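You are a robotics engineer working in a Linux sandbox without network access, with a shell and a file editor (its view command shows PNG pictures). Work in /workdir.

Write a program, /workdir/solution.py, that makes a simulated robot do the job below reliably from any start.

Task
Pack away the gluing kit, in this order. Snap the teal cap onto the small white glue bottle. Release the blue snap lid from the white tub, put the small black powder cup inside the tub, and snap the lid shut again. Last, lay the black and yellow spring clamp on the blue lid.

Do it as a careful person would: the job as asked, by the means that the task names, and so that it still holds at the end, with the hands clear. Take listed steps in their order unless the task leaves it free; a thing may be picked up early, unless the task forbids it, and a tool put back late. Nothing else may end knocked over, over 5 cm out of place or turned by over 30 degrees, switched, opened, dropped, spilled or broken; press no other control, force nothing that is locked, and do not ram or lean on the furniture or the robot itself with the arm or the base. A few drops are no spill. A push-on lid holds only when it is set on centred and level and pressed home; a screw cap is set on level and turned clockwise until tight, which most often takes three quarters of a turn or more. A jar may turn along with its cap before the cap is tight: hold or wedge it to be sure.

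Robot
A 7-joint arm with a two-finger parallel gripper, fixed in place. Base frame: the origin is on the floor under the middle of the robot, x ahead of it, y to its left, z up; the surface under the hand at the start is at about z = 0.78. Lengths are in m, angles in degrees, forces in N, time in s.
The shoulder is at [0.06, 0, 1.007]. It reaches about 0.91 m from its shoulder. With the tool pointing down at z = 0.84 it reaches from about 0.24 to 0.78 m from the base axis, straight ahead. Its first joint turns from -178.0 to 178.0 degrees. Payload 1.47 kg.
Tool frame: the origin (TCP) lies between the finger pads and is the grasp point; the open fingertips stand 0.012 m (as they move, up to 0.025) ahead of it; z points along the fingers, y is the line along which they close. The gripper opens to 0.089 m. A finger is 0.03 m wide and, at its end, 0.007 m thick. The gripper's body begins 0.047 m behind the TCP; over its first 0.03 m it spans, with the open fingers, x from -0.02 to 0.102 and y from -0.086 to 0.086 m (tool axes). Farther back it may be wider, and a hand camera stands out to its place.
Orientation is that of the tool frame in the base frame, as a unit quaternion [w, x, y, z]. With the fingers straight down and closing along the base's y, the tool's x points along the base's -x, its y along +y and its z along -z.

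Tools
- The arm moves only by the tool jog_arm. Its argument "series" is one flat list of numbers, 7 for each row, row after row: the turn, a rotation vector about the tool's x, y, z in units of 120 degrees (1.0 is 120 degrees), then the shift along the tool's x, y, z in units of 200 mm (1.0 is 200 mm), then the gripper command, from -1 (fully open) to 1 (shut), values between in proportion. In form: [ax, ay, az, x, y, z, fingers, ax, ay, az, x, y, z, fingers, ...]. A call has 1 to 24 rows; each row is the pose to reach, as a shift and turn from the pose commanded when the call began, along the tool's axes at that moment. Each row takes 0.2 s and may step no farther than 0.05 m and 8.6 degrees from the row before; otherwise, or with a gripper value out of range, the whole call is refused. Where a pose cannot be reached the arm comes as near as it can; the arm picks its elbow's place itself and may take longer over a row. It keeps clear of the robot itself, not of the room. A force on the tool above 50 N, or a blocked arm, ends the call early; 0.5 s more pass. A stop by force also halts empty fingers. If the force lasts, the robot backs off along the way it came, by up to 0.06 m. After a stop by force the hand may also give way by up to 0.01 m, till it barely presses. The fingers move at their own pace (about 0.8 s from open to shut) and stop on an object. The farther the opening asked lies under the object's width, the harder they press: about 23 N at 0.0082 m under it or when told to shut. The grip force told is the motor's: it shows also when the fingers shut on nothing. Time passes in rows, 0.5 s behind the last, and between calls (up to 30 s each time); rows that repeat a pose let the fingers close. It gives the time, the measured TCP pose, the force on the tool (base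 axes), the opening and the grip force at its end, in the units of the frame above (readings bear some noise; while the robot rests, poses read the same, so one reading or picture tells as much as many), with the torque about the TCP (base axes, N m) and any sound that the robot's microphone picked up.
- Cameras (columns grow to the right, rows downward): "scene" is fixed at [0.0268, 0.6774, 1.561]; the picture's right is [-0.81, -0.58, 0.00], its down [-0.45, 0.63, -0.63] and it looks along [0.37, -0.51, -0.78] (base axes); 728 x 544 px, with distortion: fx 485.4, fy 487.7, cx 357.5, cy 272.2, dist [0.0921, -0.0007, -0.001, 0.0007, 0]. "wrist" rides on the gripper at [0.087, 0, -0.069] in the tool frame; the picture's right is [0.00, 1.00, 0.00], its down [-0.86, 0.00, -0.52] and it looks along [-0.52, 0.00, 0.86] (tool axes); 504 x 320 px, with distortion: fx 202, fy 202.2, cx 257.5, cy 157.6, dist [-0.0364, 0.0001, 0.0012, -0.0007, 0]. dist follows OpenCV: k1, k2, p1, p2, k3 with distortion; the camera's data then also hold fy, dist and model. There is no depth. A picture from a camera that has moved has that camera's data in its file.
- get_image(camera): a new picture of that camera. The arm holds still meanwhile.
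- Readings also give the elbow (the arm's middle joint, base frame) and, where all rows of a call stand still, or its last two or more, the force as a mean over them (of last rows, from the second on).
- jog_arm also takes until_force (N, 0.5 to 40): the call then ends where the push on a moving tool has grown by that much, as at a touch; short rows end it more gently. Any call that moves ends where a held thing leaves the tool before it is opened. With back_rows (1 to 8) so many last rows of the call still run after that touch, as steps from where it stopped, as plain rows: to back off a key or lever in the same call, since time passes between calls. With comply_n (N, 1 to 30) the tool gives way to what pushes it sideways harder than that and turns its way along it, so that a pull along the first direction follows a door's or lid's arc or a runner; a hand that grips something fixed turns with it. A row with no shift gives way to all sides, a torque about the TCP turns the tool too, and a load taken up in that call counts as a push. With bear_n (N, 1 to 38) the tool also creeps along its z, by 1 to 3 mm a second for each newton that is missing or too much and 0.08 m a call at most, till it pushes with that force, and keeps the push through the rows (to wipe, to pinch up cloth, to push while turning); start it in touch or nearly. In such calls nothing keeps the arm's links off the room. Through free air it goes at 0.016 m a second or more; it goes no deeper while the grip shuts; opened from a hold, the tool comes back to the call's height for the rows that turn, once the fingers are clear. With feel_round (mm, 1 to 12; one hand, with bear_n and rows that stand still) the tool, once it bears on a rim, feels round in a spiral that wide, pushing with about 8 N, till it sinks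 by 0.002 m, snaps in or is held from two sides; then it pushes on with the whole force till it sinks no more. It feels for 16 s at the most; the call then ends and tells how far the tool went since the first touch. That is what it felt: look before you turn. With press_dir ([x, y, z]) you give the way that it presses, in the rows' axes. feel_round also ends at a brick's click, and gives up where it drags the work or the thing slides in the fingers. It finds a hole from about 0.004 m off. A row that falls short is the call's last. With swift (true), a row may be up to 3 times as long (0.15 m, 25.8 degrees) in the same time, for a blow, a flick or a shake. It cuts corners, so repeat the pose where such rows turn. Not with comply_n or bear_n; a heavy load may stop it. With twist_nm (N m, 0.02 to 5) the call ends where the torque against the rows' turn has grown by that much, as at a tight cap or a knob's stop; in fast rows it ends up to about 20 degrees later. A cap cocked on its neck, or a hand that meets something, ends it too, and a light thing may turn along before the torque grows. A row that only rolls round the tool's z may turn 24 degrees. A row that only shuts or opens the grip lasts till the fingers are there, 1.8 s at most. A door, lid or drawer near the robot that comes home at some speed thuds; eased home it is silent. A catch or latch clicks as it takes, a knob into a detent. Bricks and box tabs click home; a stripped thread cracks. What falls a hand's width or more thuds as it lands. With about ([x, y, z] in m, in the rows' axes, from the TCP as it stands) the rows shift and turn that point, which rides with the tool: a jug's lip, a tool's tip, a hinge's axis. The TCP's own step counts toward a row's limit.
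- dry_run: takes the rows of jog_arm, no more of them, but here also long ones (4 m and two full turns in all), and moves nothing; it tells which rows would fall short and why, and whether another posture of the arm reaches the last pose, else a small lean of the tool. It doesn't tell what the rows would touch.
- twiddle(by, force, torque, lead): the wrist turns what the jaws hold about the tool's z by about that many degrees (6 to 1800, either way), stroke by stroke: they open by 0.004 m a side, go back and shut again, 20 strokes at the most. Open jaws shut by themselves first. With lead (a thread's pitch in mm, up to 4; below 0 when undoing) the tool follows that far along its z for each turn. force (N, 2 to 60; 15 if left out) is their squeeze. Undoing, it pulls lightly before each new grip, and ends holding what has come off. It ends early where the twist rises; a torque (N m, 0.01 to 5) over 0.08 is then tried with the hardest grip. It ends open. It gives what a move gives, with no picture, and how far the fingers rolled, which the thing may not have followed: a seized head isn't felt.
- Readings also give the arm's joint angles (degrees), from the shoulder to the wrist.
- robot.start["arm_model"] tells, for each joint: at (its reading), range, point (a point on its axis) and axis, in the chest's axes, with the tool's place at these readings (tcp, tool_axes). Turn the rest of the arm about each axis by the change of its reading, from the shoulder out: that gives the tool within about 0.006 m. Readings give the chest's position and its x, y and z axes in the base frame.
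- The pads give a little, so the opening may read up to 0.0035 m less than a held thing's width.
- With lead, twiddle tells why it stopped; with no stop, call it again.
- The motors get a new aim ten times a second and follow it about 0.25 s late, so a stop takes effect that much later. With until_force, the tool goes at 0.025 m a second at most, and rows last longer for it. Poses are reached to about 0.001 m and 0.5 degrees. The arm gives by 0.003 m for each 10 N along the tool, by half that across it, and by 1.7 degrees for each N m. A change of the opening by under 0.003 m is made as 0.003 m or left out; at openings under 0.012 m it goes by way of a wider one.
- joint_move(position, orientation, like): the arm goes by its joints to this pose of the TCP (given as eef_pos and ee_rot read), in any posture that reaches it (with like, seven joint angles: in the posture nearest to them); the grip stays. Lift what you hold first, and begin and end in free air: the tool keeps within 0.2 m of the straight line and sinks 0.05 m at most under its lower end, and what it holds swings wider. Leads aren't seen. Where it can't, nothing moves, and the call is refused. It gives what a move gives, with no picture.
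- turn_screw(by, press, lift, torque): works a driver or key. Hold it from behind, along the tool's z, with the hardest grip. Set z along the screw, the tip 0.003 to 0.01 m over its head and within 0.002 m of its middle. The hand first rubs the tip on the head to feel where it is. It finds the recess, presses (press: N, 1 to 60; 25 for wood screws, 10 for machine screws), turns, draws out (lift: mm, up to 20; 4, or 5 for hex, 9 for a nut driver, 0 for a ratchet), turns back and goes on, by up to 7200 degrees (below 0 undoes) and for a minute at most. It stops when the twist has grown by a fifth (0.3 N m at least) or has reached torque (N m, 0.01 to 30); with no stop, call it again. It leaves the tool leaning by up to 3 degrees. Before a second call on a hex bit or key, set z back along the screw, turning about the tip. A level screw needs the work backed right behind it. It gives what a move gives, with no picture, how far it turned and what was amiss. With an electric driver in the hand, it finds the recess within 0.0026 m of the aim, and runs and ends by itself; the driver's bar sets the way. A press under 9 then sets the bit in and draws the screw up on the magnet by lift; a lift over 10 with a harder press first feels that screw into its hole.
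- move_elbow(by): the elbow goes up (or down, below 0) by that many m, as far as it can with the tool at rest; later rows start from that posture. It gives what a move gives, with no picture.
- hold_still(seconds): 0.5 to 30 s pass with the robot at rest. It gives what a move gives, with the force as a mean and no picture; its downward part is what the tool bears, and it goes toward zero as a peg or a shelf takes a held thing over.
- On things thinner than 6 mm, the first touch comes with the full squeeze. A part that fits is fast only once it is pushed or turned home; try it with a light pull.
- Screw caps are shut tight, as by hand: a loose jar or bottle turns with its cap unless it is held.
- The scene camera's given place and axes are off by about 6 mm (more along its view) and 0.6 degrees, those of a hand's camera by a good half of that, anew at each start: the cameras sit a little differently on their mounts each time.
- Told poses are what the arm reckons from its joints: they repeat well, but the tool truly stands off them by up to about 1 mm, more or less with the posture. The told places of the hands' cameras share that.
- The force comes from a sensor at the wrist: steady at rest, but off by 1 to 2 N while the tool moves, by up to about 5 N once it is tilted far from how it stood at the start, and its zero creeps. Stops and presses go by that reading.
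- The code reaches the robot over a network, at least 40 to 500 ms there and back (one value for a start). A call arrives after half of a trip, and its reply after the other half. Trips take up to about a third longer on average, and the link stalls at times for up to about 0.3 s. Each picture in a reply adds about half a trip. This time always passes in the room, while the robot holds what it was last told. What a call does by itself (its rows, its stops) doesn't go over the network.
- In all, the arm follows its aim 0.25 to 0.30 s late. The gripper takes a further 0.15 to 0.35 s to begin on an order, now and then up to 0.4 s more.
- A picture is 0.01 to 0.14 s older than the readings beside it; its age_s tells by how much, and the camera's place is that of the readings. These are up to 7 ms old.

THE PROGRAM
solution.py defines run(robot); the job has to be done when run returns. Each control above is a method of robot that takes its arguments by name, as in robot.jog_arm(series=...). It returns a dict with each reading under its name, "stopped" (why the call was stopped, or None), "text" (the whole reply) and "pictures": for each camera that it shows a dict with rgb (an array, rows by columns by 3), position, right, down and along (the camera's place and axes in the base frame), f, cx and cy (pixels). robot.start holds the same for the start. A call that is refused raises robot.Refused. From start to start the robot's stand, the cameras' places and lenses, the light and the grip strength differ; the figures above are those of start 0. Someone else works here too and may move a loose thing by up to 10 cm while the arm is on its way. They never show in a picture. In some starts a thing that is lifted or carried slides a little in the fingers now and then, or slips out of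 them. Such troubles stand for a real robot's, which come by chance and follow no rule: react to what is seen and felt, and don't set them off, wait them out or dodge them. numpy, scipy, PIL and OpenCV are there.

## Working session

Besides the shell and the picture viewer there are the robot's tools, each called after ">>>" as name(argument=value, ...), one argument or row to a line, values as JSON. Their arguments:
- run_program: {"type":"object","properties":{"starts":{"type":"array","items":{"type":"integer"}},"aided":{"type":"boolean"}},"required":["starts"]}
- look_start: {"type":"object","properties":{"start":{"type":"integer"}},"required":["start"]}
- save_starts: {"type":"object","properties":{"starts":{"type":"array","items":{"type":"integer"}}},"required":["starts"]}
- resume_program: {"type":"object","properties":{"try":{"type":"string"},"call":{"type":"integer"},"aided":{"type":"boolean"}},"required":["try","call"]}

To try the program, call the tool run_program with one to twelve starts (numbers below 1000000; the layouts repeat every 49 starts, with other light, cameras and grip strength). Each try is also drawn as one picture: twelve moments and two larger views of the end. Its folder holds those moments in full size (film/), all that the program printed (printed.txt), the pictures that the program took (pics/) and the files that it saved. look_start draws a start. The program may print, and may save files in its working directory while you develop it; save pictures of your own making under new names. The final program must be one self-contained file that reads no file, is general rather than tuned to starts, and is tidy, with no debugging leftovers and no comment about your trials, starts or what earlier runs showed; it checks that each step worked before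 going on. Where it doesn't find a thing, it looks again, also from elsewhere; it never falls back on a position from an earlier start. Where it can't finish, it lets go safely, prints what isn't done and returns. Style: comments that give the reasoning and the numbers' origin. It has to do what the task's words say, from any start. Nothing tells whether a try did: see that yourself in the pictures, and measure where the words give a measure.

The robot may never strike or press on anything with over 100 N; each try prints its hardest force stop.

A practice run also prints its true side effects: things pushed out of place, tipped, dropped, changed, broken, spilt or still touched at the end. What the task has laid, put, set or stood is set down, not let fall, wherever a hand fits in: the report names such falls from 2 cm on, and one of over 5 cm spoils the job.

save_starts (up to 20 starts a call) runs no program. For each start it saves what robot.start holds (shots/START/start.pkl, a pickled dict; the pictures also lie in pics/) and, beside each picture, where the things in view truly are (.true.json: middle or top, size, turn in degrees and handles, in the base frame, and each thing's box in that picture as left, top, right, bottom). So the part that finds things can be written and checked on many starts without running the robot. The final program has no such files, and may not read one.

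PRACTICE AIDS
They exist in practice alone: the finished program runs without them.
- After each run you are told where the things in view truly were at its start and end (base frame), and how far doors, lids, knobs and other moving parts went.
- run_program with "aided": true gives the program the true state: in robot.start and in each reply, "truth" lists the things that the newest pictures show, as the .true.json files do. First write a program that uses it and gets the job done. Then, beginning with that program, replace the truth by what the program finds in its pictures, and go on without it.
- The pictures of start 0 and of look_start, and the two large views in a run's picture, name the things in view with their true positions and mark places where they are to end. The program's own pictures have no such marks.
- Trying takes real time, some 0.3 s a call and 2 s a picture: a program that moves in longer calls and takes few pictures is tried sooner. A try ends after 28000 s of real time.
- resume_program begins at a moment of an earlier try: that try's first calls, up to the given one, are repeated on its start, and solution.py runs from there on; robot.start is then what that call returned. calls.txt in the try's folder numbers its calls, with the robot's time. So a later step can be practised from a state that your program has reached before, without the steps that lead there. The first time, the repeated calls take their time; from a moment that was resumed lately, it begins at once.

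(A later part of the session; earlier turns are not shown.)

```bash
cd /workdir && ls && cat src/a_arm.py
```

```text
build.sh
data.py
dev.py
last.sh
lib0.py
mont.py
mounts.pkl
pics
runs
shots
solution.py
src
start0
t10.py
t11.py
t12.py
t13.py
t14.py
t15.py
t16.py
t2.py
t3.py
t4.py
t5.py
t6.py
t7.py
t8.py
t9.py
t_cal.py
tab.py
"""Pack away the gluing kit: cap the bottle, shut the powder cup in the tub, lay the clamp on the lid.

Things are found by fitting the outlines of their shapes to the edges in the hand camera's
pictures, and each is looked at again from close by just before the hand goes for it. Every
way down is guarded by the force sensor. A step counts as done when picture, touch or sound
says so; otherwise the hand lets go safely and the step begins anew with a fresh look.

Lengths are in m and angles in degrees, shapes in mm. A thing's pose is six numbers: the middle
of its underside in the base frame, and a rotation vector in radians.
"""
from collections import namedtuple
from itertools import permutations

import cv2
import numpy as np
from scipy.optimize import least_squares
from scipy.spatial import cKDTree
from scipy.spatial.transform import Rotation

UP = np.array([0.0, 0.0, 1.0])
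STILL = np.zeros(3)

# From the robot's description.
WIDE = 0.089                        # the gripper's full opening
SHOULDER = np.array([0.06, 0.0])
ROUGH_TABLE = 0.78                  # good enough for the first look; a touch then gives the height


class Setback(Exception):
    """A step didn't go as it should, and may be tried again."""


class Slip(Setback):
    """The held thing has left the fingers."""


# ---------------------------------------------------------------------------------- geometry

def heading(yaw):
    return np.array([np.cos(np.radians(yaw)), np.sin(np.radians(yaw)), 0.0])


def bearing(way):
    return np.degrees(np.arctan2(way[1], way[0]))


def azimuth(p):
    return bearing(p[:2] - SHOULDER)


def at(p, z):
    return np.array([p[0], p[1], z])


def apart(p, q):
    """The distance between two places, seen from above."""
    return np.linalg.norm(p[:2] - q[:2])


def attitude(yaw, pitch=0.0):
    """The tool's axes. At pitch 0 the fingers point down and close across the heading, along
    which the camera looks from behind them. A pitch below 0 swings the camera up."""
    return Rotation.from_euler("yz", [-pitch, yaw], degrees=True).as_matrix() @ np.diag([-1.0, 1.0, -1.0])


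def upright(p, yaw=0.0):
    return np.array([*p[:3], 0.0, 0.0, np.radians(yaw)])


def posed(points, pose):
    return Rotation.from_rotvec(pose[3:6]).apply(points) + pose[:3]


def axes_of(pose):
    return Rotation.from_rotvec(pose[3:6]).as_matrix()


def reframed(pose, axes, origin):
    """A pose given in the frame with these axes and this origin, as seen from outside it."""
    return np.array([*(axes @ pose[:3] + origin), *Rotation.from_matrix(axes @ axes_of(pose)).as_rotvec()])


# ----------------------------------------------------------------------------------- the arm

def tip_length(width):
    """How far the fingertips stand ahead of the TCP: they swing forward as they close."""
    return np.interp(width, [0, 0.04, 0.06, 0.08, WIDE], [0.024, 0.023, 0.0205, 0.0145, 0.012])


def hand_blocks(width):
    """Convex blocks (tool frame) that cover what the camera sees of fingers, links and palm."""
    half, tip = width / 2, tip_length(width)
    finger = [(half, tip), (half + 0.008, tip), (half + 0.018, tip - 0.04), (half, tip - 0.05)]
    links = [(half + 0.005, tip - 0.036), (half + 0.02, tip - 0.036), (0.08, -0.055), (half * 0.3, -0.055)]
    palm = [(x, y, z) for x in (0, 0.032) for y in (-0.05, 0.05) for z in (-0.047, -0.07)]
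    return [np.array(palm)] + [np.array([(x, side * y, z) for y, z in block for x in (-0.016, 0.016)])
                               for block in (finger, links) for side in (-1, 1)]


def hand_balls(width):
    """Balls (tool x, y, z and radius) that cover fingers, links, camera, palm and wrist."""
    half = width / 2
    jaws = [(0, side * (half + out), z, radius) for side in (-1, 1)
            for out, z, radius in ((0.004, 0.004, 0.016), (0.012, -0.02, 0.02), (0.022, -0.055, 0.024))]
    return np.array(jaws + [(0.087, 0, -0.072, 0.028), (0, 0, -0.1, 0.055), (0, 0, -0.16, 0.05),
                            (0, 0, -0.22, 0.06), (0, 0, -0.28, 0.075)])


class Arm:
    """Moves in the base frame on top of the robot's tool-relative rows."""

    def __init__(self, robot):
        self.robot = robot
        self.opening = WIDE
        self.sound = None               # the last "pop" or "snap" that was heard
        self.read(robot.start)

    def read(self, reply):
        self.p = np.array(reply["eef_pos"])
        self.axes = Rotation.from_quat(np.roll(reply["ee_rot"], -1)).as_matrix()
        self.width, self.squeeze = reply["grip_width"], reply["grasp_force"]
        self.force = np.array(reply["wrist_force"])
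        self.yaw = self.unwound(bearing(self.axes[:, 1]) - 90, self.p)
        self.pitch = np.degrees(np.arctan2(self.axes[:, 2] @ heading(self.yaw), -self.axes[2, 2]))
        for line in reply["text"].splitlines():
            if line.startswith("heard"):
                self.sound = max(("pop", "snap"), key=line.rfind) if "pop" in line or "snap" in line else self.sound

    @staticmethod
    def unwound(yaw, p):
        """The last joint has its stop where the hand faces away from the shoulder, so yaws
        are counted from there and never turn across it."""
        return azimuth(p) + (yaw - azimuth(p)) % 360

    def in_hand(self, pose):
        return reframed(pose, self.axes.T, -self.axes.T @ self.p)

    def pinching(self):
        """The motor's force shows also when the fingers have shut on nothing."""
        return self.squeeze > 8 and self.width > 0.005

    def series(self, rows):
        fingers = np.clip(1 - 2 * self.opening / WIDE, -1, 1)
        return [float(x) for turn, shift in rows
                for x in (*self.axes.T @ turn / 120, *self.axes.T @ shift / 0.2, fingers)]

    def jog(self, rows, **options):
        """Run rows of (turn, shift) in base axes. Tells whether a touch ended them as asked."""
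        reply = self.robot.jog_arm(series=self.series(rows), **options)
        self.read(reply)
        if reply["stopped"] and "left the tool" in reply["stopped"]:
            raise Slip("the held thing slipped out of the fingers")
        if reply["stopped"] and "until_force" not in options:
            raise Setback("the arm was stopped: " + reply["stopped"])
        return bool(reply["stopped"])

    def course(self, p, yaw, pitch, step):
        """Stances (x, y, z, yaw, pitch) along a straight line, each within a row's limits."""
        start = np.array([*self.p, self.yaw, self.pitch])
        way = np.array([*p, self.unwound(yaw, p), pitch]) - start
        count = int(np.ceil(max(1, np.linalg.norm(way[:3]) / step, np.hypot(*way[3:]) / 7.5)))
        return start + way * np.arange(1, count + 1)[:, None] / count

    def row_to(self, stance):
        turn = Rotation.from_matrix(attitude(*stance[3:]) @ self.axes.T).as_rotvec(degrees=True)
        return turn, stance[:3] - self.p

    def reaches(self, p, yaw, pitch):
        stances = self.course(p, yaw, pitch, 0.04)
        rows = [self.row_to(stance) for stance in stances[::-3][::-1]]
        return "fall short" not in self.robot.dry_run(series=self.series(rows))["text"]

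    def move(self, p, yaw=None, pitch=None, step=0.04, within=0.003, **options):
        """Go straight to a pose, correcting up to twice for what the joints' play leaves over.
        Tells whether a touch ended the move."""
        yaw, pitch = self.yaw if yaw is None else yaw, self.pitch if pitch is None else pitch
        arrivals = 0
        while arrivals < 3:
            stances = self.course(p, yaw, pitch, step)
            rows = [self.row_to(stance) for stance in stances[:22]]
            if self.jog(rows + rows[-1:], **options):       # the repeated row lets the arm settle
                return True
            turn, shift = self.row_to(stances[:22][-1])
            if np.linalg.norm(shift) > 0.03 or np.linalg.norm(turn) > 8:
                raise Setback("the arm can't reach the place")
            if len(stances) <= 22:
                arrivals += 1
                if np.linalg.norm(shift) < within:
                    break
        return False

    def swing(self, p, yaw):
        """Go by the joints into the plain elbow-up posture, from wherever the wrist is wound."""
        posture = [azimuth(p), 0, 0, 100, 0, 85, 180 - (yaw - azimuth(p)) % 360]
        quaternion = np.roll(Rotation.from_matrix(attitude(yaw)).as_quat(), 1)
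        self.read(self.robot.joint_move(position=[float(x) for x in p], like=[float(x) for x in posture],
                                        orientation=[float(x) for x in quaternion]))

    def feel(self, p, yaw=None, pitch=None, force=2.5, step=0.004):
        """Creep toward a pose and tell whether something was met on the way. The sensor errs
        by up to 2 N in motion, so a stop counts only once a firmer try gets no farther. What
        gives way softly shows in the force that is left at rest."""
        way, unloaded, stopped_at = p - self.p, self.force, None
        while self.move(p, yaw, pitch, step, within=0.001, until_force=force):
            if stopped_at is not None and np.linalg.norm(self.p - stopped_at) < 0.003:
                return True
            stopped_at, force = self.p, force + 0.5
        return (unloaded - self.force) @ way > 1.5 * np.linalg.norm(way)

    def slide(self, p, yaw=None, pitch=None, **care):
        """Go to a pose along a way that ought to be free."""
        if self.feel(p, yaw, pitch, **care) and np.linalg.norm(self.p - p) > 0.004:
            raise Setback("the hand met something on its way")

    def grip(self, opening):
        """Set the fingers; the still rows after it show whether the grip lasts."""
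        self.opening = opening
        for count in (1, 3):
            self.read(self.robot.jog_arm(series=self.series([(STILL, STILL)] * count)))

    def press(self):
        """Push down harder step by step until something snaps. Push fits take 5 to 35 N. The
        arm bends sideways under load, which would tip the work, so each step steers back, and
        that steering is undone as the push eases."""
        start, steered = self.p, np.zeros(3)
        for force in range(6, 39, 4):
            if self.sound == "snap":
                break
            back = at(start - self.p, 0)
            steered += back
            self.jog([(STILL, back)] * 5, bear_n=force)
        self.jog([(STILL, -steered * min(1, row / 5)) for row in range(1, 10)], bear_n=1)

    def lever(self, degrees, force):
        """Raise the back of the hand about the upper corner of the fingertips, in half degrees,
        while bearing straight down so that the work stays on the table."""
        turns = np.linspace(0, degrees, max(5, 2 * degrees + 1))[1:]
        self.jog([(-self.axes[:, 1] * turn, STILL) for turn in turns], bear_n=force,
                 press_dir=[float(x) for x in self.axes.T @ -UP], about=[0.012, 0, 0.011])
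```

```bash
cd /workdir && cat src/b_see.py
```

```text
# -------------------------------------------------------------------------------- the things

def turned(*profiles):
    """The convex parts of a round thing as point clouds, from profiles of (radius, height)."""
    angles = np.linspace(0, 2 * np.pi, 48, endpoint=False)
    return [np.array([(r * np.cos(a), r * np.sin(a), z) for r, z in profile for a in angles]) / 1000
            for profile in profiles]


def slabs(*plans, low=4, high=22):
    """Convex parts with upright sides, from their plans (x, y), each with its mirror image."""
    return [np.array([(x, side * y, z) for x, y in plan for z in (low, high)]) / 1000
            for plan in plans for side in ((1, -1) if min(y for _, y in plan) > 0 else (1,))]


# How a change of colour from outside a thing to inside it tells of its edge.
def bluer(change):
    return change[..., 2] - change[..., 0]


def yellower(change):
    return change[..., 1] - change[..., 2]


def darker(change):
    return -change[..., 0]


def unlike(change):
    return np.linalg.norm(change, axis=-1)


class Thing:
    """parts: the shapes whose outline is fitted, measured in close pictures; rest: what else
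    takes up room. levels: the heights above the table where it may rest. colour: what the parts
    must show, if anything. least: the score that a fit needs; true fits get 0.6 to 0.9, or
    from 0.45 on where a white thing stands on light wood, and chance fits stay under 0.4."""

    def __init__(self, name, parts, contrast, colour=None, levels=(0,), least=0.45, rest=(), slack=(0, 0, 0, 0)):
        self.name, self.parts, self.contrast, self.colour = name, parts, contrast, colour
        self.levels, self.least = levels, least
        self.body = parts + list(rest)
        self.slack = (0.01, 0.01, *slack)       # how far a fit may move each number of a guessed pose
        # Corners, the middles of the edges and inner points stand for it where room is reckoned.
        points = np.vstack([(part + other) / 2 for part in self.body for other in (part, np.roll(part, 2, 0), part.mean(0))])
        self.cloud = np.unique((points / 0.006).round(), axis=0) * 0.006


# Heights above the table, as felt with the fingertips.
CAP_SEAT, CAP_TOP = 0.067, 0.0954       # the cap's mouth and top, while it sits loose on the bottle
LID_SEAT, LID_TOP = 0.063, 0.073        # the underside and top of the shut lid
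LID_LOOSE = 0.0012                      # what it stands higher until it is pressed home
TUB_FLOOR = 0.009                       # the top of the powder in the tub
LID_RADIUS = 0.045

CAP = Thing("teal cap", turned([(5.7, 0), (4.6, 26), (3.1, 27.5)]), darker, "teal", (0, CAP_SEAT))
BOTTLE = Thing("glue bottle", turned([(13.2, 0), (14.2, 1.5), (14.2, 44), (12.6, 50), (8, 55)],
                                     [(8, 54), (8, 63.7), (4, 65.7)], [(3.8, 65.7), (1.1, 84.8)]), unlike, least=0.38)
LID = Thing("blue lid", turned([(44.9, 1), (44.9, 8.3), (43.4, 10)]), bluer, "blue", (LID_SEAT, 0), slack=(0.004, 0.05, 0.05, 0))
TUB = Thing("white tub", turned([(37.9, 0), (42.3, 68.5)]), unlike, least=0.42)
CUP = Thing("powder cup", turned([(29.8, 0), (32, 32)]), darker)
# The clamp's x points from its handles to its jaws. Its parts are the yellow sleeves and pads.
CLAMP = Thing("spring clamp", slabs([(-72, 34), (-72, 44), (-30, 42), (-30, 31)], [(58, -7.5), (58, 7.5), (76, 7.5), (76, -7.5)]),
              yellower, "yellow", (0, LID_TOP), least=0.35, slack=(0, 0, 0, 0.1),
              rest=slabs([(-72, 31), (-72, 45), (5, 28), (5, 11)], [(-8, -28), (-8, 28), (45, 27), (66, 13), (66, -13), (45, -27)]))


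# ------------------------------------------------------------------------------------ seeing

def ramp(value, none, full):
    return np.clip((value - none) / (full - none), 0, 1)


def sample(image, pixels):
    """An image's values between its pixels; 0 outside it."""
    flat = pixels.reshape(-1, pixels.shape[-2], 2).astype(np.float32)
    return cv2.remap(image, flat, None, cv2.INTER_LINEAR).reshape(pixels.shape[:-1] + image.shape[2:])


class View:
    """An undistorted picture with its camera. mount is the camera's shift and turn from where it
    is said to be; all views of one camera share it, and so gain by a later calibration."""

    def __init__(self, picture, mount):
        self.mount = mount
        self.origin = np.array(picture["position"])
        self.axes = np.array([picture[name] for name in ("right", "down", "along")])
        self.focus = np.array([picture["f"], picture["fy"]])
        self.middle = np.array([picture["cx"], picture["cy"]])
        lens = np.array([[picture["f"], 0, picture["cx"]], [0, picture["fy"], picture["cy"]], [0, 0, 1]])
        rgb = cv2.undistort(picture["rgb"].astype(np.float32), lens, np.array(picture["dist"]))
        self.rgb = cv2.GaussianBlur(rgb, (0, 0), 0.6)
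        self.open = np.zeros(rgb.shape[:2], np.float32)     # 1 where the picture can be used
        self.open[3:-3, 3:-3] = 1
        # The edges' direction as a doubled angle, so that dark-to-light and light-to-dark agree.
        # Its length nears 1 above 5 grey levels a pixel, which wood grain and noise stay under.
        across, down = (cv2.Sobel(self.rgb, cv2.CV_32F, *order) / 8 for order in ((1, 0), (0, 1)))
        energy = (across ** 2 + down ** 2).sum(2, keepdims=True) + 5.0 ** 2
        self.edge = np.dstack([(across ** 2 - down ** 2).sum(2), 2 * (across * down).sum(2)]) / energy
        # Colours as log ratios, which brightness doesn't change; a cast shifts them by some 0.08.
        red, green, blue = np.log(self.rgb + 10).transpose(2, 0, 1)
        self.colour = dict(blue=ramp(blue - red, 0.05, 0.25) * ramp(blue - green, 0, 0.06),
                           teal=ramp(green - red, 0, 0.2) * ramp(blue - green, 0.14, 0.06) * ramp(blue - green, -0.4, -0.3),
                           yellow=ramp(green - blue, 0.35, 0.55) * ramp(red - green, 0.3, 0.2))

    def camera(self):
        """The camera's true axes (as rows) and place."""
        axes = Rotation.from_rotvec(self.mount[3:]).as_matrix() @ self.axes
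        return axes, self.origin + self.mount[:3] @ axes

    def project(self, points):
        axes, origin = self.camera()
        local = (points - origin) @ axes.T
        return self.middle + self.focus * local[..., :2] / np.maximum(local[..., 2:], 0.005)

    def on_level(self, pixels, z):
        axes, origin = self.camera()
        rays = (pixels - self.middle) / self.focus @ axes[:2] + axes[2]
        return origin + rays * ((z - origin[2]) / np.minimum(rays[:, 2], -0.05))[:, None]

    def hide(self, points, margin):
        hull = cv2.convexHull(np.clip(self.project(points), -5000, 5000).round().astype(np.int32))
        cv2.fillConvexPoly(self.open, hull, 0)
        cv2.polylines(self.open, [hull], True, 0, 2 * margin)

    def outline(self, parts, pose, count):
        """Evenly spread points on a thing's outline and halfway in from them (both in its own
        frame), and the outline's outward normals in the picture."""
        rims = []
        for part in parts:
            pixels = self.project(posed(part, pose))
            corners = cv2.convexHull(pixels.astype(np.float32), returnPoints=False)[:, 0]
            sides = np.roll(pixels[corners], -1, 0) - pixels[corners]
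            lengths = np.linalg.norm(sides, axis=1) + 1e-9
            normals = sides[:, ::-1] * [1, -1] / lengths[:, None]
            rims.append((part[corners], lengths, normals, (pixels[corners] * normals).sum(1)))
        spacing = sum(rim[1].sum() for rim in rims) / count
        found = []
        for part, rim in zip(parts, rims):
            corners, lengths, normals, _ = rim
            ends = np.cumsum(lengths)
            way = np.arange(0, ends[-1], spacing)
            side = np.searchsorted(ends, way)
            share = ((ends[side] - way) / lengths[side])[:, None]
            points = corners[side] * share + np.roll(corners, -1, 0)[side] * (1 - share)
            outside = np.ones(len(points), bool)
            for other in rims:
                if other is not rim:
                    outside &= (self.project(posed(points, pose)) @ other[2].T - other[3]).max(1) > 0.5
            found.append(np.hstack([points, (points + part.mean(0)) / 2, normals[side]])[outside])
        return np.hsplit(np.vstack(found), [3, 6])

    def likeness(self, thing, pose, shifts):
        """For each shift of the pose: the share of the outline that has an edge along it, the
        share of the inside that has the thing's colour, and the share that is in sight."""
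        if np.any(np.abs(self.project(pose[:3]) - self.middle) > self.middle + 60):
            return np.zeros((3, len(shifts)))
        points, inner, normals = self.outline(thing.parts, pose, 60)
        pixels = self.project(posed(points, pose) + shifts[:, None])
        seen = sample(self.open, pixels)
        doubled = np.stack([normals[:, 0] ** 2 - normals[:, 1] ** 2, 2 * normals[:, 0] * normals[:, 1]], 1)
        edged = (sample(self.edge, pixels) * doubled).sum(2)
        tinted = sample(self.colour[thing.colour], self.project(posed(inner, pose) + shifts[:, None])) if thing.colour else 1
        return np.array([edged * seen, tinted * seen, seen]).mean(2)

    def edges(self, thing, pose, reach):
        """Outline points, their normals, and the edges found within reach (pixels) of them."""
        points, _, normals = self.outline(thing.parts, pose, 90)
        pixels = self.project(posed(points, pose))
        steps = np.arange(-reach - 1, reach + 1.1, 0.5)
        lines = pixels[:, None] + steps[:, None] * normals[:, None]
        colours = sample(self.rgb, lines)
        slope = thing.contrast(colours[:, :-2] - colours[:, 2:]) * (sample(self.open, lines[:, 1:-1]) > 0.5)
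        before, peak, after = slope[:, :-2], slope[:, 1:-1], slope[:, 2:]
        strength = np.where((peak >= before) & (peak > after) & (before * after > 0) & (peak > 5), peak, 0)
        # A faint edge close by beats a strong one farther off. A parabola gives the exact place.
        best = np.arange(len(points)), np.argmax(np.sqrt(strength) * np.exp(-0.5 * (steps[2:-2] / reach) ** 2), 1)
        offset = steps[best[1] + 2] + 0.25 * (after - before)[best] / np.maximum((2 * peak - before - after)[best], 1e-3)
        good = (strength[best] > 0) & (sample(self.open, pixels[None])[0] > 0.5)
        return points[good], normals[good], (pixels + offset[:, None] * normals)[good]


def scores(views, thing, pose, shifts=STILL[None]):
    """How well all views together bear a pose out, from 0 to 1. What is barely in sight counts
    for little, and a good third of the inside has to show the thing's colour."""
    edged, tinted, seen = sum(view.likeness(thing, pose, shifts) for view in views)
    return edged / (seen + 0.15) * ramp(tinted / (seen + 1e-6), 0.05, 0.35)


def refine(views, thing, pose, slack, mount_slack=(0,) * 6, reaches=(4, 3, 2)):
    """Move a pose until its outline lies on the edges. slack says by how much each of its six
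    numbers may be off; with mount_slack the camera's mount is corrected along with it."""
    mount = views[0].mount
    spread = np.array([*slack, *mount_slack])
    free = spread > 0
    prior = np.array([*pose, *mount])
    state, values = prior.copy(), np.zeros(free.sum())

    def cost(values, matches, noise):
        state[free] = prior[free] + values * spread[free]
        mount[:] = state[6:]
        miss = np.concatenate([((view.project(posed(points, state)) - pixels) * normals).sum(1)
                               for view, (points, normals, pixels) in zip(views, matches)]) / noise
        # Cauchy's loss, so that edges of shadows and print don't pull.
        return np.concatenate([np.sign(miss) * np.sqrt(np.log1p(miss ** 2)), values * 1.5])

    for reach in reaches:
        matches = [view.edges(thing, state, reach) for view in views]
        values = least_squares(cost, values, args=(matches, reach / 4), ftol=1e-4).x
        cost(values, matches, 1)
    return state[:6]


def sweep(views, thing, pose, radius):
    """Slide a pose over its level in steps of 1.5 pixels; the best (score, pose) of each patch."""
    step = 1.5 * min(np.linalg.norm(view.origin - pose[:3]) / view.focus[0] for view in views)
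    shifts = np.mgrid[-8:8, -8:8, :1].reshape(3, -1).T * step
    patches = np.mgrid[-30:31, -30:31, :1].reshape(3, -1).T * step * 16
    found = []
    for patch in patches[np.linalg.norm(patches, axis=1) < radius + 8 * step]:
        there = pose + [*patch, 0, 0, 0]
        score = scores(views, thing, there, shifts)
        found.append((score.max(), there + [*shifts[score.argmax()], 0, 0, 0]))
    return found


def clamp_guesses(views, z):
    """Poses of the clamp on a level, from pairs of yellow spots that lie as two of its parts do."""
    marks = [part.mean(0) for part in CLAMP.parts]
    found = []
    for view in views:
        _, _, stats, middles = cv2.connectedComponentsWithStats((view.colour["yellow"] * view.open > 0.5).astype(np.uint8))
        largest = [i for i in np.argsort(-stats[:, cv2.CC_STAT_AREA])[1:9] if stats[i, cv2.CC_STAT_AREA] > 12]
        for a, b in permutations(view.on_level(middles[largest], z + 0.015), 2):
            for mark_a, mark_b in ((marks[0], marks[1]), (marks[0], marks[2]), (marks[1], marks[2])):
                if abs(apart(a, b) - apart(mark_a, mark_b)) < 0.012:
                    pose = upright(STILL, bearing(b - a) - bearing(mark_b - mark_a))
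                    pose[:3] = at((a + b) / 2 - posed((mark_a + mark_b) / 2, pose), z)
                    shifts = np.mgrid[-3:4, -3:4, :1].reshape(3, -1).T * 0.002
                    score = scores(views, CLAMP, pose, shifts)
                    found.append((score.max(), pose + [*shifts[score.argmax()], 0, 0, 0]))
    return found


def best_fit(views, thing, guesses):
    """Refine the most promising guesses; the best (score, pose), or (0, None)."""
    poses = [refine(views, thing, pose, thing.slack) for score, pose in sorted(guesses, key=lambda guess: -guess[0])[:5] if score > 0.1]
    return max(((scores(views, thing, pose)[0], pose) for pose in poses), key=lambda fit: fit[0], default=(0, None))


def search(views, thing, near, radius):
    """The best (score, pose) of a thing around a place on the table, in each way it may rest."""
    if thing is CLAMP:
        return best_fit(views, thing, [guess for level in thing.levels for guess in clamp_guesses(views, near[2] + level)])
    few = views[::2] if len(views) > 2 else views
    guesses = [guess for level in thing.levels for guess in sweep(few, thing, upright(near + UP * level), radius)]
    fit = best_fit(views, thing, guesses)
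    if thing is CAP and fit[0] < 0.6:       # it may lie on its side, its axis 5.5 mm up
        lying = [np.array([*(near + UP * 0.0055), *heading(yaw) * np.radians(92)]) for yaw in range(0, 360, 15)]
        fit = best_fit(views, thing, guesses + [guess for pose in lying for guess in sweep(few, thing, pose, radius)])
    return fit


def relief(views, table):
    """Points in space on the sharp edges of a row of overlapping views. For each height in turn
    the neighbours are laid over a view; an edge is at the height where both of them match it."""
    greys = [np.log(view.rgb.mean(2) + 10) for view in views]
    details = [grey - cv2.GaussianBlur(grey, (0, 0), 3) for grey in greys]
    heights = table + np.arange(-0.04, 0.2, 0.004)
    square = np.float32([[150, 60], [350, 60], [350, 200], [150, 200]])
    points = []
    for i, view in list(enumerate(views))[1:-1]:
        rows, columns = np.nonzero((np.linalg.norm(view.edge, axis=2) > 0.7) & (cv2.erode(view.open, np.ones((9, 9))) > 0))
        misfit = np.zeros((len(heights), len(rows)))
        for level, z in enumerate(heights):
            for j in (i - 1, i + 1):
                warp = cv2.getPerspectiveTransform(views[j].project(view.on_level(square, z)).astype(np.float32), square)
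                laid = cv2.warpPerspective(details[j] * views[j].open, warp, view.open.shape[::-1])
                differ, total = (cv2.blur(image, (9, 9))[rows, columns] for image in
                                 (np.abs(details[i] - laid), np.abs(details[i]) + np.abs(laid)))
                misfit[level] += differ / (total + 1e-3) / 2        # 0 if alike, about 0.7 by chance
        best = misfit.argmin(0)
        rival = np.where(np.abs(heights[:, None] - heights[best]) > 0.015, misfit, 1).min(0)
        sure = (misfit.min(0) < np.minimum(0.35, 0.75 * rival)) & (best > 0) & (best < len(heights) - 1)
        points.append(view.on_level(np.stack([columns, rows], 1)[sure], heights[best[sure]]))
    points = np.vstack(points)
    crowded = cKDTree(points).query_ball_point(points, 0.012, return_length=True) > 12      # lone points are mismatches
    return np.unique((points[crowded] / 0.006).round(), axis=0) * 0.006
```

```bash
cd /workdir && cat src/c_job.py
```

```text
# ----------------------------------------------------------------------------------- the job

# How a thing is held: the opening that the fingers come and go with, the opening that holds it,
# and the TCP's height above the table while it is carried, which just clears where it goes to.
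# The lid is 1 mm wider than the hand opens, so it is held by a chord, and gently, lest it shoot
# out. The cup has to go into a narrow tub, so the fingers spread against its inside.
Hold = namedtuple("Hold", "loose firm carry")
HOLDS = {CAP: Hold(0.04, 0, 0.135), LID: Hold(WIDE, 0.083, 0.11), CUP: Hold(0.022, 0.036, 0.128), CLAMP: Hold(0.075, 0, 0.125)}

SHUT_TIP = 0.0242       # how far the shut fingertips stand below the TCP
LOOK_HEIGHT = 0.16      # the TCP above the table for a close look
ROOMY = 0.02            # more room than this around the hand is of no further use
TRIES = 10


class Job:
    """A stance is the hand's (place, yaw, pitch)."""

    def __init__(self, robot):
        self.robot, self.arm = robot, Arm(robot)
        self.mount = np.zeros(6)
        self.table = ROUGH_TABLE
        self.middle = azimuth(self.arm.p)       # of the work, seen from the shoulder
        self.poses = {}                         # where each thing was last seen or put
        self.views = {}                         # the close views in which it was last measured
        self.lost = []                          # things that have to be searched for anew
        self.marks = np.zeros((0, 3))           # points on the edges of all other things
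        self.held = None
        self.seat = None                        # the held thing's pose in the tool frame
        self.home = None                        # the stance in which it was picked up
        self.way_out = None                     # while the hand is at a thing: (opening, place) to leave with
        self.tries = 0

    def raised(self, thing):
        """Whether a thing rests on another rather than on the table."""
        return self.poses[thing][2] > self.table + 0.03

    # Looking

    def look(self):
        arm = self.arm
        view = View(self.robot.get_image(camera="wrist")["pictures"]["wrist"], self.mount)
        for block in hand_blocks(arm.width):    # until it is calibrated, the camera may be 12 pixels off
            view.hide(arm.p + block @ arm.axes.T, 2 if self.mount.any() else 12)
        if self.held:
            self.check_grip(view)
        return view

    def check_grip(self, view):
        """Make sure that the thing is still held, follow it if it slides, and mask it out."""
        arm, thing = self.arm, self.held
        if thing is not CUP and not arm.pinching():
            raise Slip(f"the {thing.name} is no longer in the fingers")
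        pose = reframed(self.seat, arm.axes, arm.p)
        fit = refine([view], thing, pose, (0.004, 0.004, 0.002, 0.06, 0.06, 0), reaches=(12, 6, 3, 2))
        seen = scores([view], thing, fit)[0] > 0.2                      # an empty hand scores under 0.1
        if thing is CUP and not seen:
            raise Setback("the powder cup is not to be seen on the fingers")
        if seen and np.linalg.norm((fit - pose)[:3]) > 0.0025:          # one picture errs by about 1 mm
            pose, self.seat = fit, arm.in_hand(fit)
        for part in thing.body:
            view.hide(posed(part, pose), 4)

    def survey(self, middle):
        """Seven overlapping views straight down, along an arc around the shoulder."""
        views = []
        for i, turn in enumerate(range(39, -40, -13)):
            p = at(SHOULDER, self.table + 0.3) + heading(middle + turn) * (0.44, 0.5)[i % 2]
            if not views:
                self.arm.swing(p + UP * 0.02, middle + turn + 180)
                self.arm.opening = 0                    # shut fingers hide the least
            self.arm.move(p, middle + turn + 180, -31)
            views.append(self.look())
        return views

    def spot(self, views, thing, near, radius):
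        """Search some views for a thing and note its pose; tells whether it is there."""
        score, pose = search(views, thing, at(near, self.table), radius)
        if score < thing.least:
            return False
        if thing is LID and TUB in self.poses and pose[2] < self.table + 0.03 and apart(pose, self.poses[TUB]) < 0.06:
            return False        # in bluish light the open tub can pass for a lid that lies where it stands
        self.poses[thing] = pose
        return True

    def find(self, views=None):
        """Search for the lost things around the middle of the work, then to both sides of it."""
        for turn in (0, 70, -70):
            if self.lost:
                views = views if views and not turn else self.survey(self.middle + turn)
                near = at(SHOULDER, 0) + heading(self.middle + turn) * 0.47
                self.lost = [thing for thing in self.lost if not self.spot(views, thing, near, 0.5)]
        if self.lost:
            raise Setback(f"the {self.lost[0].name} is nowhere to be seen")

    def locate(self, thing):
        """Measure a thing's pose in two close views. If it isn't near where it was (others move
        things by up to 0.1 m), look from higher up and from other sides."""
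        height, ahead, aside = (0.135, 0, 0.08) if self.held else (LOOK_HEIGHT, 0.04, 0.04)     # to see past what is held
        for rise, turn in ((0, 0), (0.1, 0), (0.1, 110), (0.1, -110), (0, 60)):
            for _ in range(3):
                last = at(self.poses[thing], self.table)
                yaw = azimuth(last) + 180 + turn
                views = self.views[thing] = []
                for side in sorted((-aside, aside), key=lambda side: side * heading(yaw + 90) @ (last - self.arm.p)):
                    self.travel(last + UP * (height + rise) + heading(yaw) * ahead + heading(yaw + 90) * side, yaw, 0)
                    views.append(self.look())
                if not self.spot(views, thing, last, 0.13 + rise):
                    break
                if apart(self.poses[thing], last) < 0.025 and not rise:
                    return
                rise = 0
        self.lost.append(thing)
        raise Setback(f"the {thing.name} is not where it was")

    def cup_in_tub(self):
        """The tub's floor is dark either way, but the black cup also hides the lower part of the
        far wall. Against the top of that wall it reads about 0.15 with the cup and 0.7 without."""
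        def brightness(view, z):
            tub = self.poses[TUB][:3]
            far = bearing(tub - view.camera()[1])
            arc = np.array([tub + heading(far + turn) * 0.038 + UP * z for turn in range(-40, 41, 5)])
            return np.median(sample(view.rgb, view.project(arc)))

        self.locate(TUB)
        return np.mean([brightness(view, 0.026) / brightness(view, 0.06) for view in self.views[TUB]]) < 0.38

    def clamp_on_lid(self):
        self.locate(CLAMP)
        return self.raised(CLAMP) and apart(self.poses[CLAMP], self.poses[LID]) < 0.015

    # Getting about

    def standing_marks(self):
        return self.marks[self.marks[:, 2] > self.table + 0.012]        # lower ones are flat things and shadows

    def obstacles(self, *but):
        """All that stands on the table, filled in down to it."""
        tops = [posed(thing.cloud, pose) for thing, pose in self.poses.items() if thing not in (self.held, *but)]
        tops = np.vstack([self.standing_marks(), *tops])
        return cKDTree(np.vstack([tops - UP * drop for drop in np.arange(0, 0.15, 0.015)]))

    def room(self, obstacles, stances):
        """The least gap that the hand and what it holds leave to the obstacles."""
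        balls = hand_balls(self.arm.opening)
        if self.held:
            balls = np.vstack([balls, np.pad(posed(self.held.cloud, self.seat), ((0, 0), (0, 1)))])
        centres = np.array([p + balls[:, :3] @ attitude(yaw, pitch).T for p, yaw, pitch in stances])
        return min(ROOMY, (obstacles.query(centres, distance_upper_bound=0.1)[0] - balls[:, 3]).min())

    def travel(self, p, yaw, pitch):
        """Go up as far as the things on the way call for, across, and down under guard."""
        arm, obstacles = self.arm, self.obstacles()
        course, z = arm.course(p, yaw, pitch, 0.015), max(arm.p[2], p[2])
        while z < self.table + 0.3 and self.room(obstacles, [(at(row, z), *row[3:]) for row in course]) < 0.012:
            z += 0.01
        step = 0.025 if self.held else 0.04
        if z > arm.p[2] + 0.005:
            arm.move(at(arm.p, z), step=step)
        arm.move(at(p, z), yaw, pitch, step)
        if z > p[2] + 0.002:
            arm.slide(p, yaw, pitch, force=6, step=0.01)

    def any_yaw(self, pose):
        """Facing the robot if there is room, else turned from there in sixteenths of a turn.
        Each new try comes in between: a rim that sits badly in the pads does better beside."""
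        between = (0, 11, 5, 17)[self.tries % 4]
        return [azimuth(pose) + 180 + between + 22.5 * turn for turn in sorted(range(-6, 6), key=abs)]

    def approach(self, thing, way, yaws=None, ignore=()):
        """Bring the hand to its work on a thing. way(pose, yaw) gives the stances to go through;
        from the first of them the thing is looked at once more. yaws(pose) gives the yaws that
        will do, the best first; the roomiest in reach is taken. What a held thing is brought to
        has been measured before it was picked up."""
        arm = self.arm
        for again in range(3):
            if again or not self.held:
                self.locate(thing)
            pose, obstacles = self.poses[thing], self.obstacles(thing, *ignore)
            choices = sorted((yaws or self.any_yaw)(pose), key=lambda yaw: -self.room(obstacles, way(pose, yaw)))
            yaw = next((yaw for yaw in choices if arm.reaches(*way(pose, yaw)[-1])), None)
            if yaw is None:
                raise Setback(f"the {thing.name} is out of reach")
            self.travel(*way(pose, yaw)[0])
            view = self.look()
            pose = refine([*self.views[thing], view], thing, pose, thing.slack, reaches=(3, 2))
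            edged, _, seen = view.likeness(thing, pose, STILL[None])[:, 0]
            if edged > 0.25 * seen:         # colour is left out, since glare may take it from this side
                break
        else:
            raise Setback(f"the {thing.name} doesn't stay put")
        self.poses[thing] = pose
        hover, *stances = way(pose, yaw)
        arm.move(*hover, within=0.001)
        self.way_out = arm.opening, hover[0]
        for stance in stances:
            arm.slide(*stance)

    def touch(self, z, tolerance, what):
        """Feel straight down for something that has to be met with the TCP at this height."""
        if not self.arm.feel(at(self.arm.p, z - tolerance), step=0.002) or self.arm.p[2] > z + tolerance:
            raise Setback(what + " is not at the height it should be")

    def leave(self):
        """Let go, and take the hand back the way it came and up."""
        arm = self.arm
        opening, place = self.way_out
        if self.held:
            self.poses[self.held] = reframed(self.seat, arm.axes, arm.p)
            opening = HOLDS[self.held].loose
            place = arm.p - heading(arm.yaw) * (0.014 if self.held is LID else 0)   # off the chord
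        self.held = None
        if opening != arm.opening:
            arm.grip(opening)
        if apart(place, arm.p) > 0.004:
            arm.move(at(place, arm.p[2]), step=0.007)
        arm.move(at(arm.p, max(arm.p[2], self.table + LOOK_HEIGHT)), step=0.02)
        self.way_out = None

    # Handling

    def grasp(self, thing, way, yaws=None, ignore=()):
        arm = self.arm
        arm.opening = HOLDS[thing].loose
        self.approach(thing, way, yaws, ignore)
        arm.grip(HOLDS[thing].firm)
        if thing is not CUP and not arm.pinching():
            raise Setback(f"the fingers got no hold of the {thing.name}")

    def lift(self, thing):
        arm = self.arm
        self.held, self.seat, self.home = thing, arm.in_hand(self.poses[thing]), (arm.p, arm.yaw, arm.pitch)
        self.way_out = None
        arm.move(at(arm.p, self.table + HOLDS[thing].carry), step=0.015)
        self.look()

    def laying(self, place, level, yaw, lean=0):
        """The stance that holds the held thing over a place, its underside at a level above the
        table, upright or leaning toward the camera."""
        axis = axes_of(self.seat)[:, 2]
        pitch = np.degrees(np.arctan2(-axis[0], -axis[2])) + lean
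        return at(place, self.table + level) - attitude(yaw, pitch) @ self.seat[:3], yaw, pitch

    def set_down(self, level, tolerance):
        """Lower the held thing, and let go only if it comes to rest at that level."""
        self.touch(self.laying(self.arm.p, level, self.arm.yaw)[0][2], tolerance, "the " + self.held.name)
        self.leave()

    def set_on(self, base, level, hover, tolerance, ignore=()):
        def way(pose, yaw):
            return [self.laying(pose, level + rise, yaw) for rise in (hover, tolerance + 0.004)]

        self.approach(base, way, ignore=ignore)
        self.set_down(level, tolerance)

    def tap(self, thing, top, tolerance, ignore):
        """Touch the middle of a thing's top with the shut fingertips."""
        z = self.table + top + SHUT_TIP
        self.arm.opening = 0
        self.approach(thing, lambda pose, yaw: [(at(pose, z + tolerance + 0.012), yaw, 0)], ignore=ignore)
        self.touch(z, tolerance, "the top of the " + thing.name)

    def press_home(self, thing, top, base):
        self.tap(thing, top, 0.003, [base])
        self.arm.press()
        self.leave()
        if self.arm.sound != "snap":
            raise Setback(f"the {thing.name} didn't snap on")

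    def release_lid(self):
        """Clasp the tub from the side just under the lid's rim, then raise the back of the hand:
        the fingers hold the tub down while their upper edges lever the rim up until it pops."""
        arm = self.arm

        def way(pose, yaw):
            corner = at(pose, self.table + 0.0555) - heading(yaw) * 0.004     # of the fingertips
            p = corner - attitude(yaw, -78) @ [0.015, 0, 0.0145]
            return [(p + heading(yaw) * back, yaw, -78) for back in (0.075, 0)]

        def yaws(pose):     # across the line from the shoulder, where the arm can lay the hand this flat
            first = -1 if self.tries % 2 else 1
            return [azimuth(pose) + 180 + side * turn for side in (first, -first) for turn in (70, 80, 60, 90, 100, 110)]

        arm.opening = WIDE
        self.approach(LID, way, yaws, ignore=[TUB])
        arm.grip(0)
        if arm.width < 0.07:                # the tub is 80 mm wide there
            raise Setback("the fingers missed the tub")
        arm.lever(0, 6)
        for stroke in range(9):
            if arm.sound != "pop":
                arm.lever(2, max(6, 2 + 2 * stroke))
        if arm.sound != "pop":
            raise Setback("the lid didn't pop")
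        arm.lever(8, 6)                     # so that the far side comes free, too
        self.leave()

    def pick_up_lid(self):
        """Come down beside the lid's middle, where it is narrower than the open hand, and push
        on until it is wedged in the jaws. At best its middle is then 23 mm from the TCP, and it
        can slide by 9 mm and still be held; where it only goes in to 26 mm, it tends to pop out."""
        def way(pose, yaw):
            z = max(pose[2] + 0.012, self.table + 0.0145)
            return [(at(pose, z + rise) - heading(yaw) * back, yaw, 0) for rise, back in ((0.04, 0.04), (0, 0.04), (0, 0.023))]

        self.grasp(LID, way, ignore=[TUB, CUP] if self.raised(LID) else [])
        self.poses[LID] = refine([self.look()], LID, self.poses[LID], (0.004, 0.004, 0, 0, 0, 0), reaches=(8, 4, 2))
        if apart(self.poses[LID], self.arm.p) > 0.025 + 0.0004 * self.tries:
            raise Setback("the lid doesn't sit deep enough in the jaws")
        self.lift(LID)

    def parking_stance(self):
        """For the nearest free patch of table. A table is convex, so a place between the things
        that stand on it is sure to be on it."""
        others = np.vstack([posed(thing.cloud, pose) for thing, pose in self.poses.items() if thing is not LID])
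        hull = cv2.convexHull(np.float32(np.vstack([others, self.standing_marks()])[:, :2]))
        taken, obstacles = cKDTree(np.vstack([others, self.marks])[:, :2]), self.obstacles()
        choices = []
        for radius in (0.125, 0.15, 0.18, 0.21):
            for turn in range(0, 360, 15):
                place = self.poses[TUB][:2] + heading(turn)[:2] * radius
                gap = min(taken.query(place)[0] - LID_RADIUS, cv2.pointPolygonTest(hull, tuple(place), True))
                for yaw in self.any_yaw(place)[:5]:
                    stance = self.laying(place, 0.015, yaw)
                    choices.append((min(gap, self.room(obstacles, [stance])), stance))
        for gap, stance in sorted(choices, key=lambda choice: -choice[0]):
            if gap > 0 and self.arm.reaches(*stance):
                return stance
        raise Setback("there is no room to put the lid down")

    # The steps. Each can be begun anew from wherever a setback has left things.

    def find_kit(self):
        """Find the lid, feel the table's height on it, calibrate the camera on its rim, and
        then find the other things and whatever else is in the way."""
        arm = self.arm
        self.mount[:], self.table, self.poses = 0, ROUGH_TABLE, {}
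        scene = View(self.robot.get_image(camera="scene")["pictures"]["scene"], np.zeros(6))
        if not self.tries and self.spot([scene], LID, at(SHOULDER, 0) + heading(self.middle) * 0.4, 0.6):
            self.middle = azimuth(self.poses[LID])
        views = self.survey(self.middle)
        self.lost = [LID]
        self.find(views)
        if abs(azimuth(self.poses[LID]) - self.middle) > 20:
            self.middle = azimuth(self.poses[LID])
            views = self.survey(self.middle)
        self.marks = relief(views, self.table)

        self.tap(LID, LID_TOP, 0.02, [])
        self.table = arm.p[2] - SHUT_TIP - LID_TOP
        self.leave()
        lid, close = upright(at(self.poses[LID], self.table + LID_SEAT)), []
        for turn, height, side in ((60, 0.13, 0.03), (140, 0.18, 0.03), (220, 0.13, -0.03), (300, 0.18, -0.03)):
            yaw = azimuth(lid) + turn
            self.travel(at(lid, self.table + height) + heading(yaw) * 0.045 + heading(yaw + 90) * side, yaw, 0)
            close.append(self.look())
        # The mount is off by some 4 mm and 0.35 degrees. The far views join in once it is roughly known.
        slack = (0.01, 0.01, 0, 0, 0, 0), (0.004, 0.004, 0.004, 0.006, 0.006, 0.006)
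        lid = refine(close, LID, lid, *slack, reaches=(16, 8, 4))
        lid = refine(close + views, LID, lid, *slack)
        if min(view.likeness(LID, lid, STILL[None])[0, 0] for view in close) < 0.3:
            raise Setback("the views of the lid don't agree")

        self.poses = {LID: lid, TUB: upright(at(lid, self.table))}
        self.lost = [CAP, BOTTLE, CUP, CLAMP]
        self.find(views)
        marks = relief(views, self.table)
        kit = cKDTree(np.vstack([posed(thing.cloud, pose)[:, :2] for thing, pose in self.poses.items()]))
        self.marks = marks[kit.query(marks[:, :2])[0] > 0.015]

    def cap_bottle(self):
        """Take the cap by its upper half; if it lies, across its middle with the top toward the
        camera, so that raising the camera stands it up."""
        def way(pose, yaw):
            p = at(posed([0, 0, 0.018], pose), pose[2] + (0.038 if axes_of(pose)[2, 2] > 0.5 else 0.02))
            return [(p + UP * rise, yaw, 0) for rise in (0.037, 0)]

        def yaws(pose):
            axis = axes_of(pose)[:, 2]
            return self.any_yaw(pose) if axis[2] > 0.5 else [bearing(-axis)]

        if self.arm.sound != "snap":
            self.locate(BOTTLE)
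            self.grasp(CAP, way, yaws, ignore=[BOTTLE] if self.raised(CAP) else [])
            self.lift(CAP)
            self.set_on(BOTTLE, CAP_SEAT, hover=0.027, tolerance=0.004)
            self.press_home(CAP, CAP_TOP, BOTTLE)

    def open_tub(self):
        if self.arm.sound != "pop":
            self.release_lid()
        self.pick_up_lid()
        if self.raised(LID):
            self.poses[TUB] = upright(at(self.poses[LID], self.table))
        self.travel(*self.parking_stance())
        self.way_out = self.arm.opening, self.arm.p
        self.set_down(0, 0.007)

    def stow_cup(self):
        def way(pose, yaw):     # the fingertips go 11 mm into the cup and stay above the powder
            return [(at(pose, self.table + z), yaw, 0) for z in (0.09, 0.0445)]

        if self.cup_in_tub() and self.tries:
            return
        self.grasp(CUP, way)
        self.lift(CUP)
        self.set_on(TUB, TUB_FLOOR, hover=0.072, tolerance=0.004)
        if not self.cup_in_tub():
            raise Setback("the powder cup is not in the tub")

    def shut_tub(self):
        """The lid has only 1 mm of play over the rim. So its near edge is dipped 3 mm behind the
        rim and pushed forward, which draws the light tub into line; then the far edge comes down."""
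        def way(pose, yaw):
            return [self.laying(pose[:3] + heading(yaw) * ahead, level, yaw, lean) for ahead, level, lean in
                    ((-0.004, 0.085, 8), (-0.004, 0.0725, 8), (0.003, 0.0725, 8), (0.003, 0.0665, 0))]

        if self.arm.sound != "snap":
            self.pick_up_lid()
            self.approach(TUB, way, ignore=[CUP])
            self.set_down(LID_SEAT + LID_LOOSE, 0.003)
            self.press_home(LID, LID_TOP + LID_LOOSE, TUB)

    def lay_clamp(self):
        """Take the clamp across its arms, 20 mm ahead of its middle, where they are parallel."""
        def way(pose, yaw):
            return [(posed([0.02, 0, z], pose), yaw, 0) for z in (0.075, 0.026)]

        def yaws(pose):
            along = bearing(axes_of(pose)[:, 0])
            return sorted((along, along + 180), key=lambda yaw: heading(yaw) @ heading(azimuth(pose)))

        if self.tries and self.clamp_on_lid():
            return
        self.grasp(CLAMP, way, yaws, ignore=[LID, TUB, CUP] if self.raised(CLAMP) else [])
        self.lift(CLAMP)
        self.set_on(LID, LID_TOP, hover=0.02, tolerance=0.01, ignore=[TUB, CUP])
        if not self.clamp_on_lid():
            raise Setback("the spring clamp doesn't lie on the lid")

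    def withdraw(self):
        self.arm.opening = WIDE
        self.arm.move(at(self.arm.p, max(self.arm.p[2], self.table + 0.25)), pitch=0)

    # Setbacks

    def clear_hand(self):
        """Put what is still held back where it came from, and get away from the things."""
        arm = self.arm
        if self.held:
            p, yaw, pitch = self.home
            arm.move(at(arm.p, max(arm.p[2], self.table + HOLDS[self.held].carry)), step=0.015)
            self.travel(p + UP * 0.025, yaw, pitch)
            arm.feel(p - UP * 0.008)
            self.way_out = arm.opening, p
        if self.way_out:
            self.leave()

    def attempt(self, step):
        """Try a step until it works; tells whether it did."""
        for self.tries in range(TRIES):
            try:
                self.clear_hand()
                if step not in (self.find_kit, self.withdraw):
                    self.find()
                step()
                return True
            except (Setback, self.robot.Refused) as setback:
                print("Setback:", setback)
                if isinstance(setback, Slip) and self.held:
                    self.poses[self.held] = upright(at(reframed(self.seat, self.arm.axes, self.arm.p), self.table))
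                    self.held, self.way_out = None, (self.arm.opening, self.arm.p)
        return False


def run(robot):
    job = Job(robot)
    steps = [(job.find_kit, "find the kit"),
             (job.cap_bottle, "snap the cap onto the bottle"),
             (job.open_tub, "release the lid and take it off"),
             (job.stow_cup, "put the powder cup into the tub"),
             (job.shut_tub, "snap the lid shut"),
             (job.lay_clamp, "lay the clamp on the lid")]
    while steps and job.attempt(steps[0][0]):
        steps.pop(0)
    job.attempt(job.withdraw)
    print("Not done: " + "; ".join(what for _, what in steps) if steps else "The gluing kit is packed away.")
```

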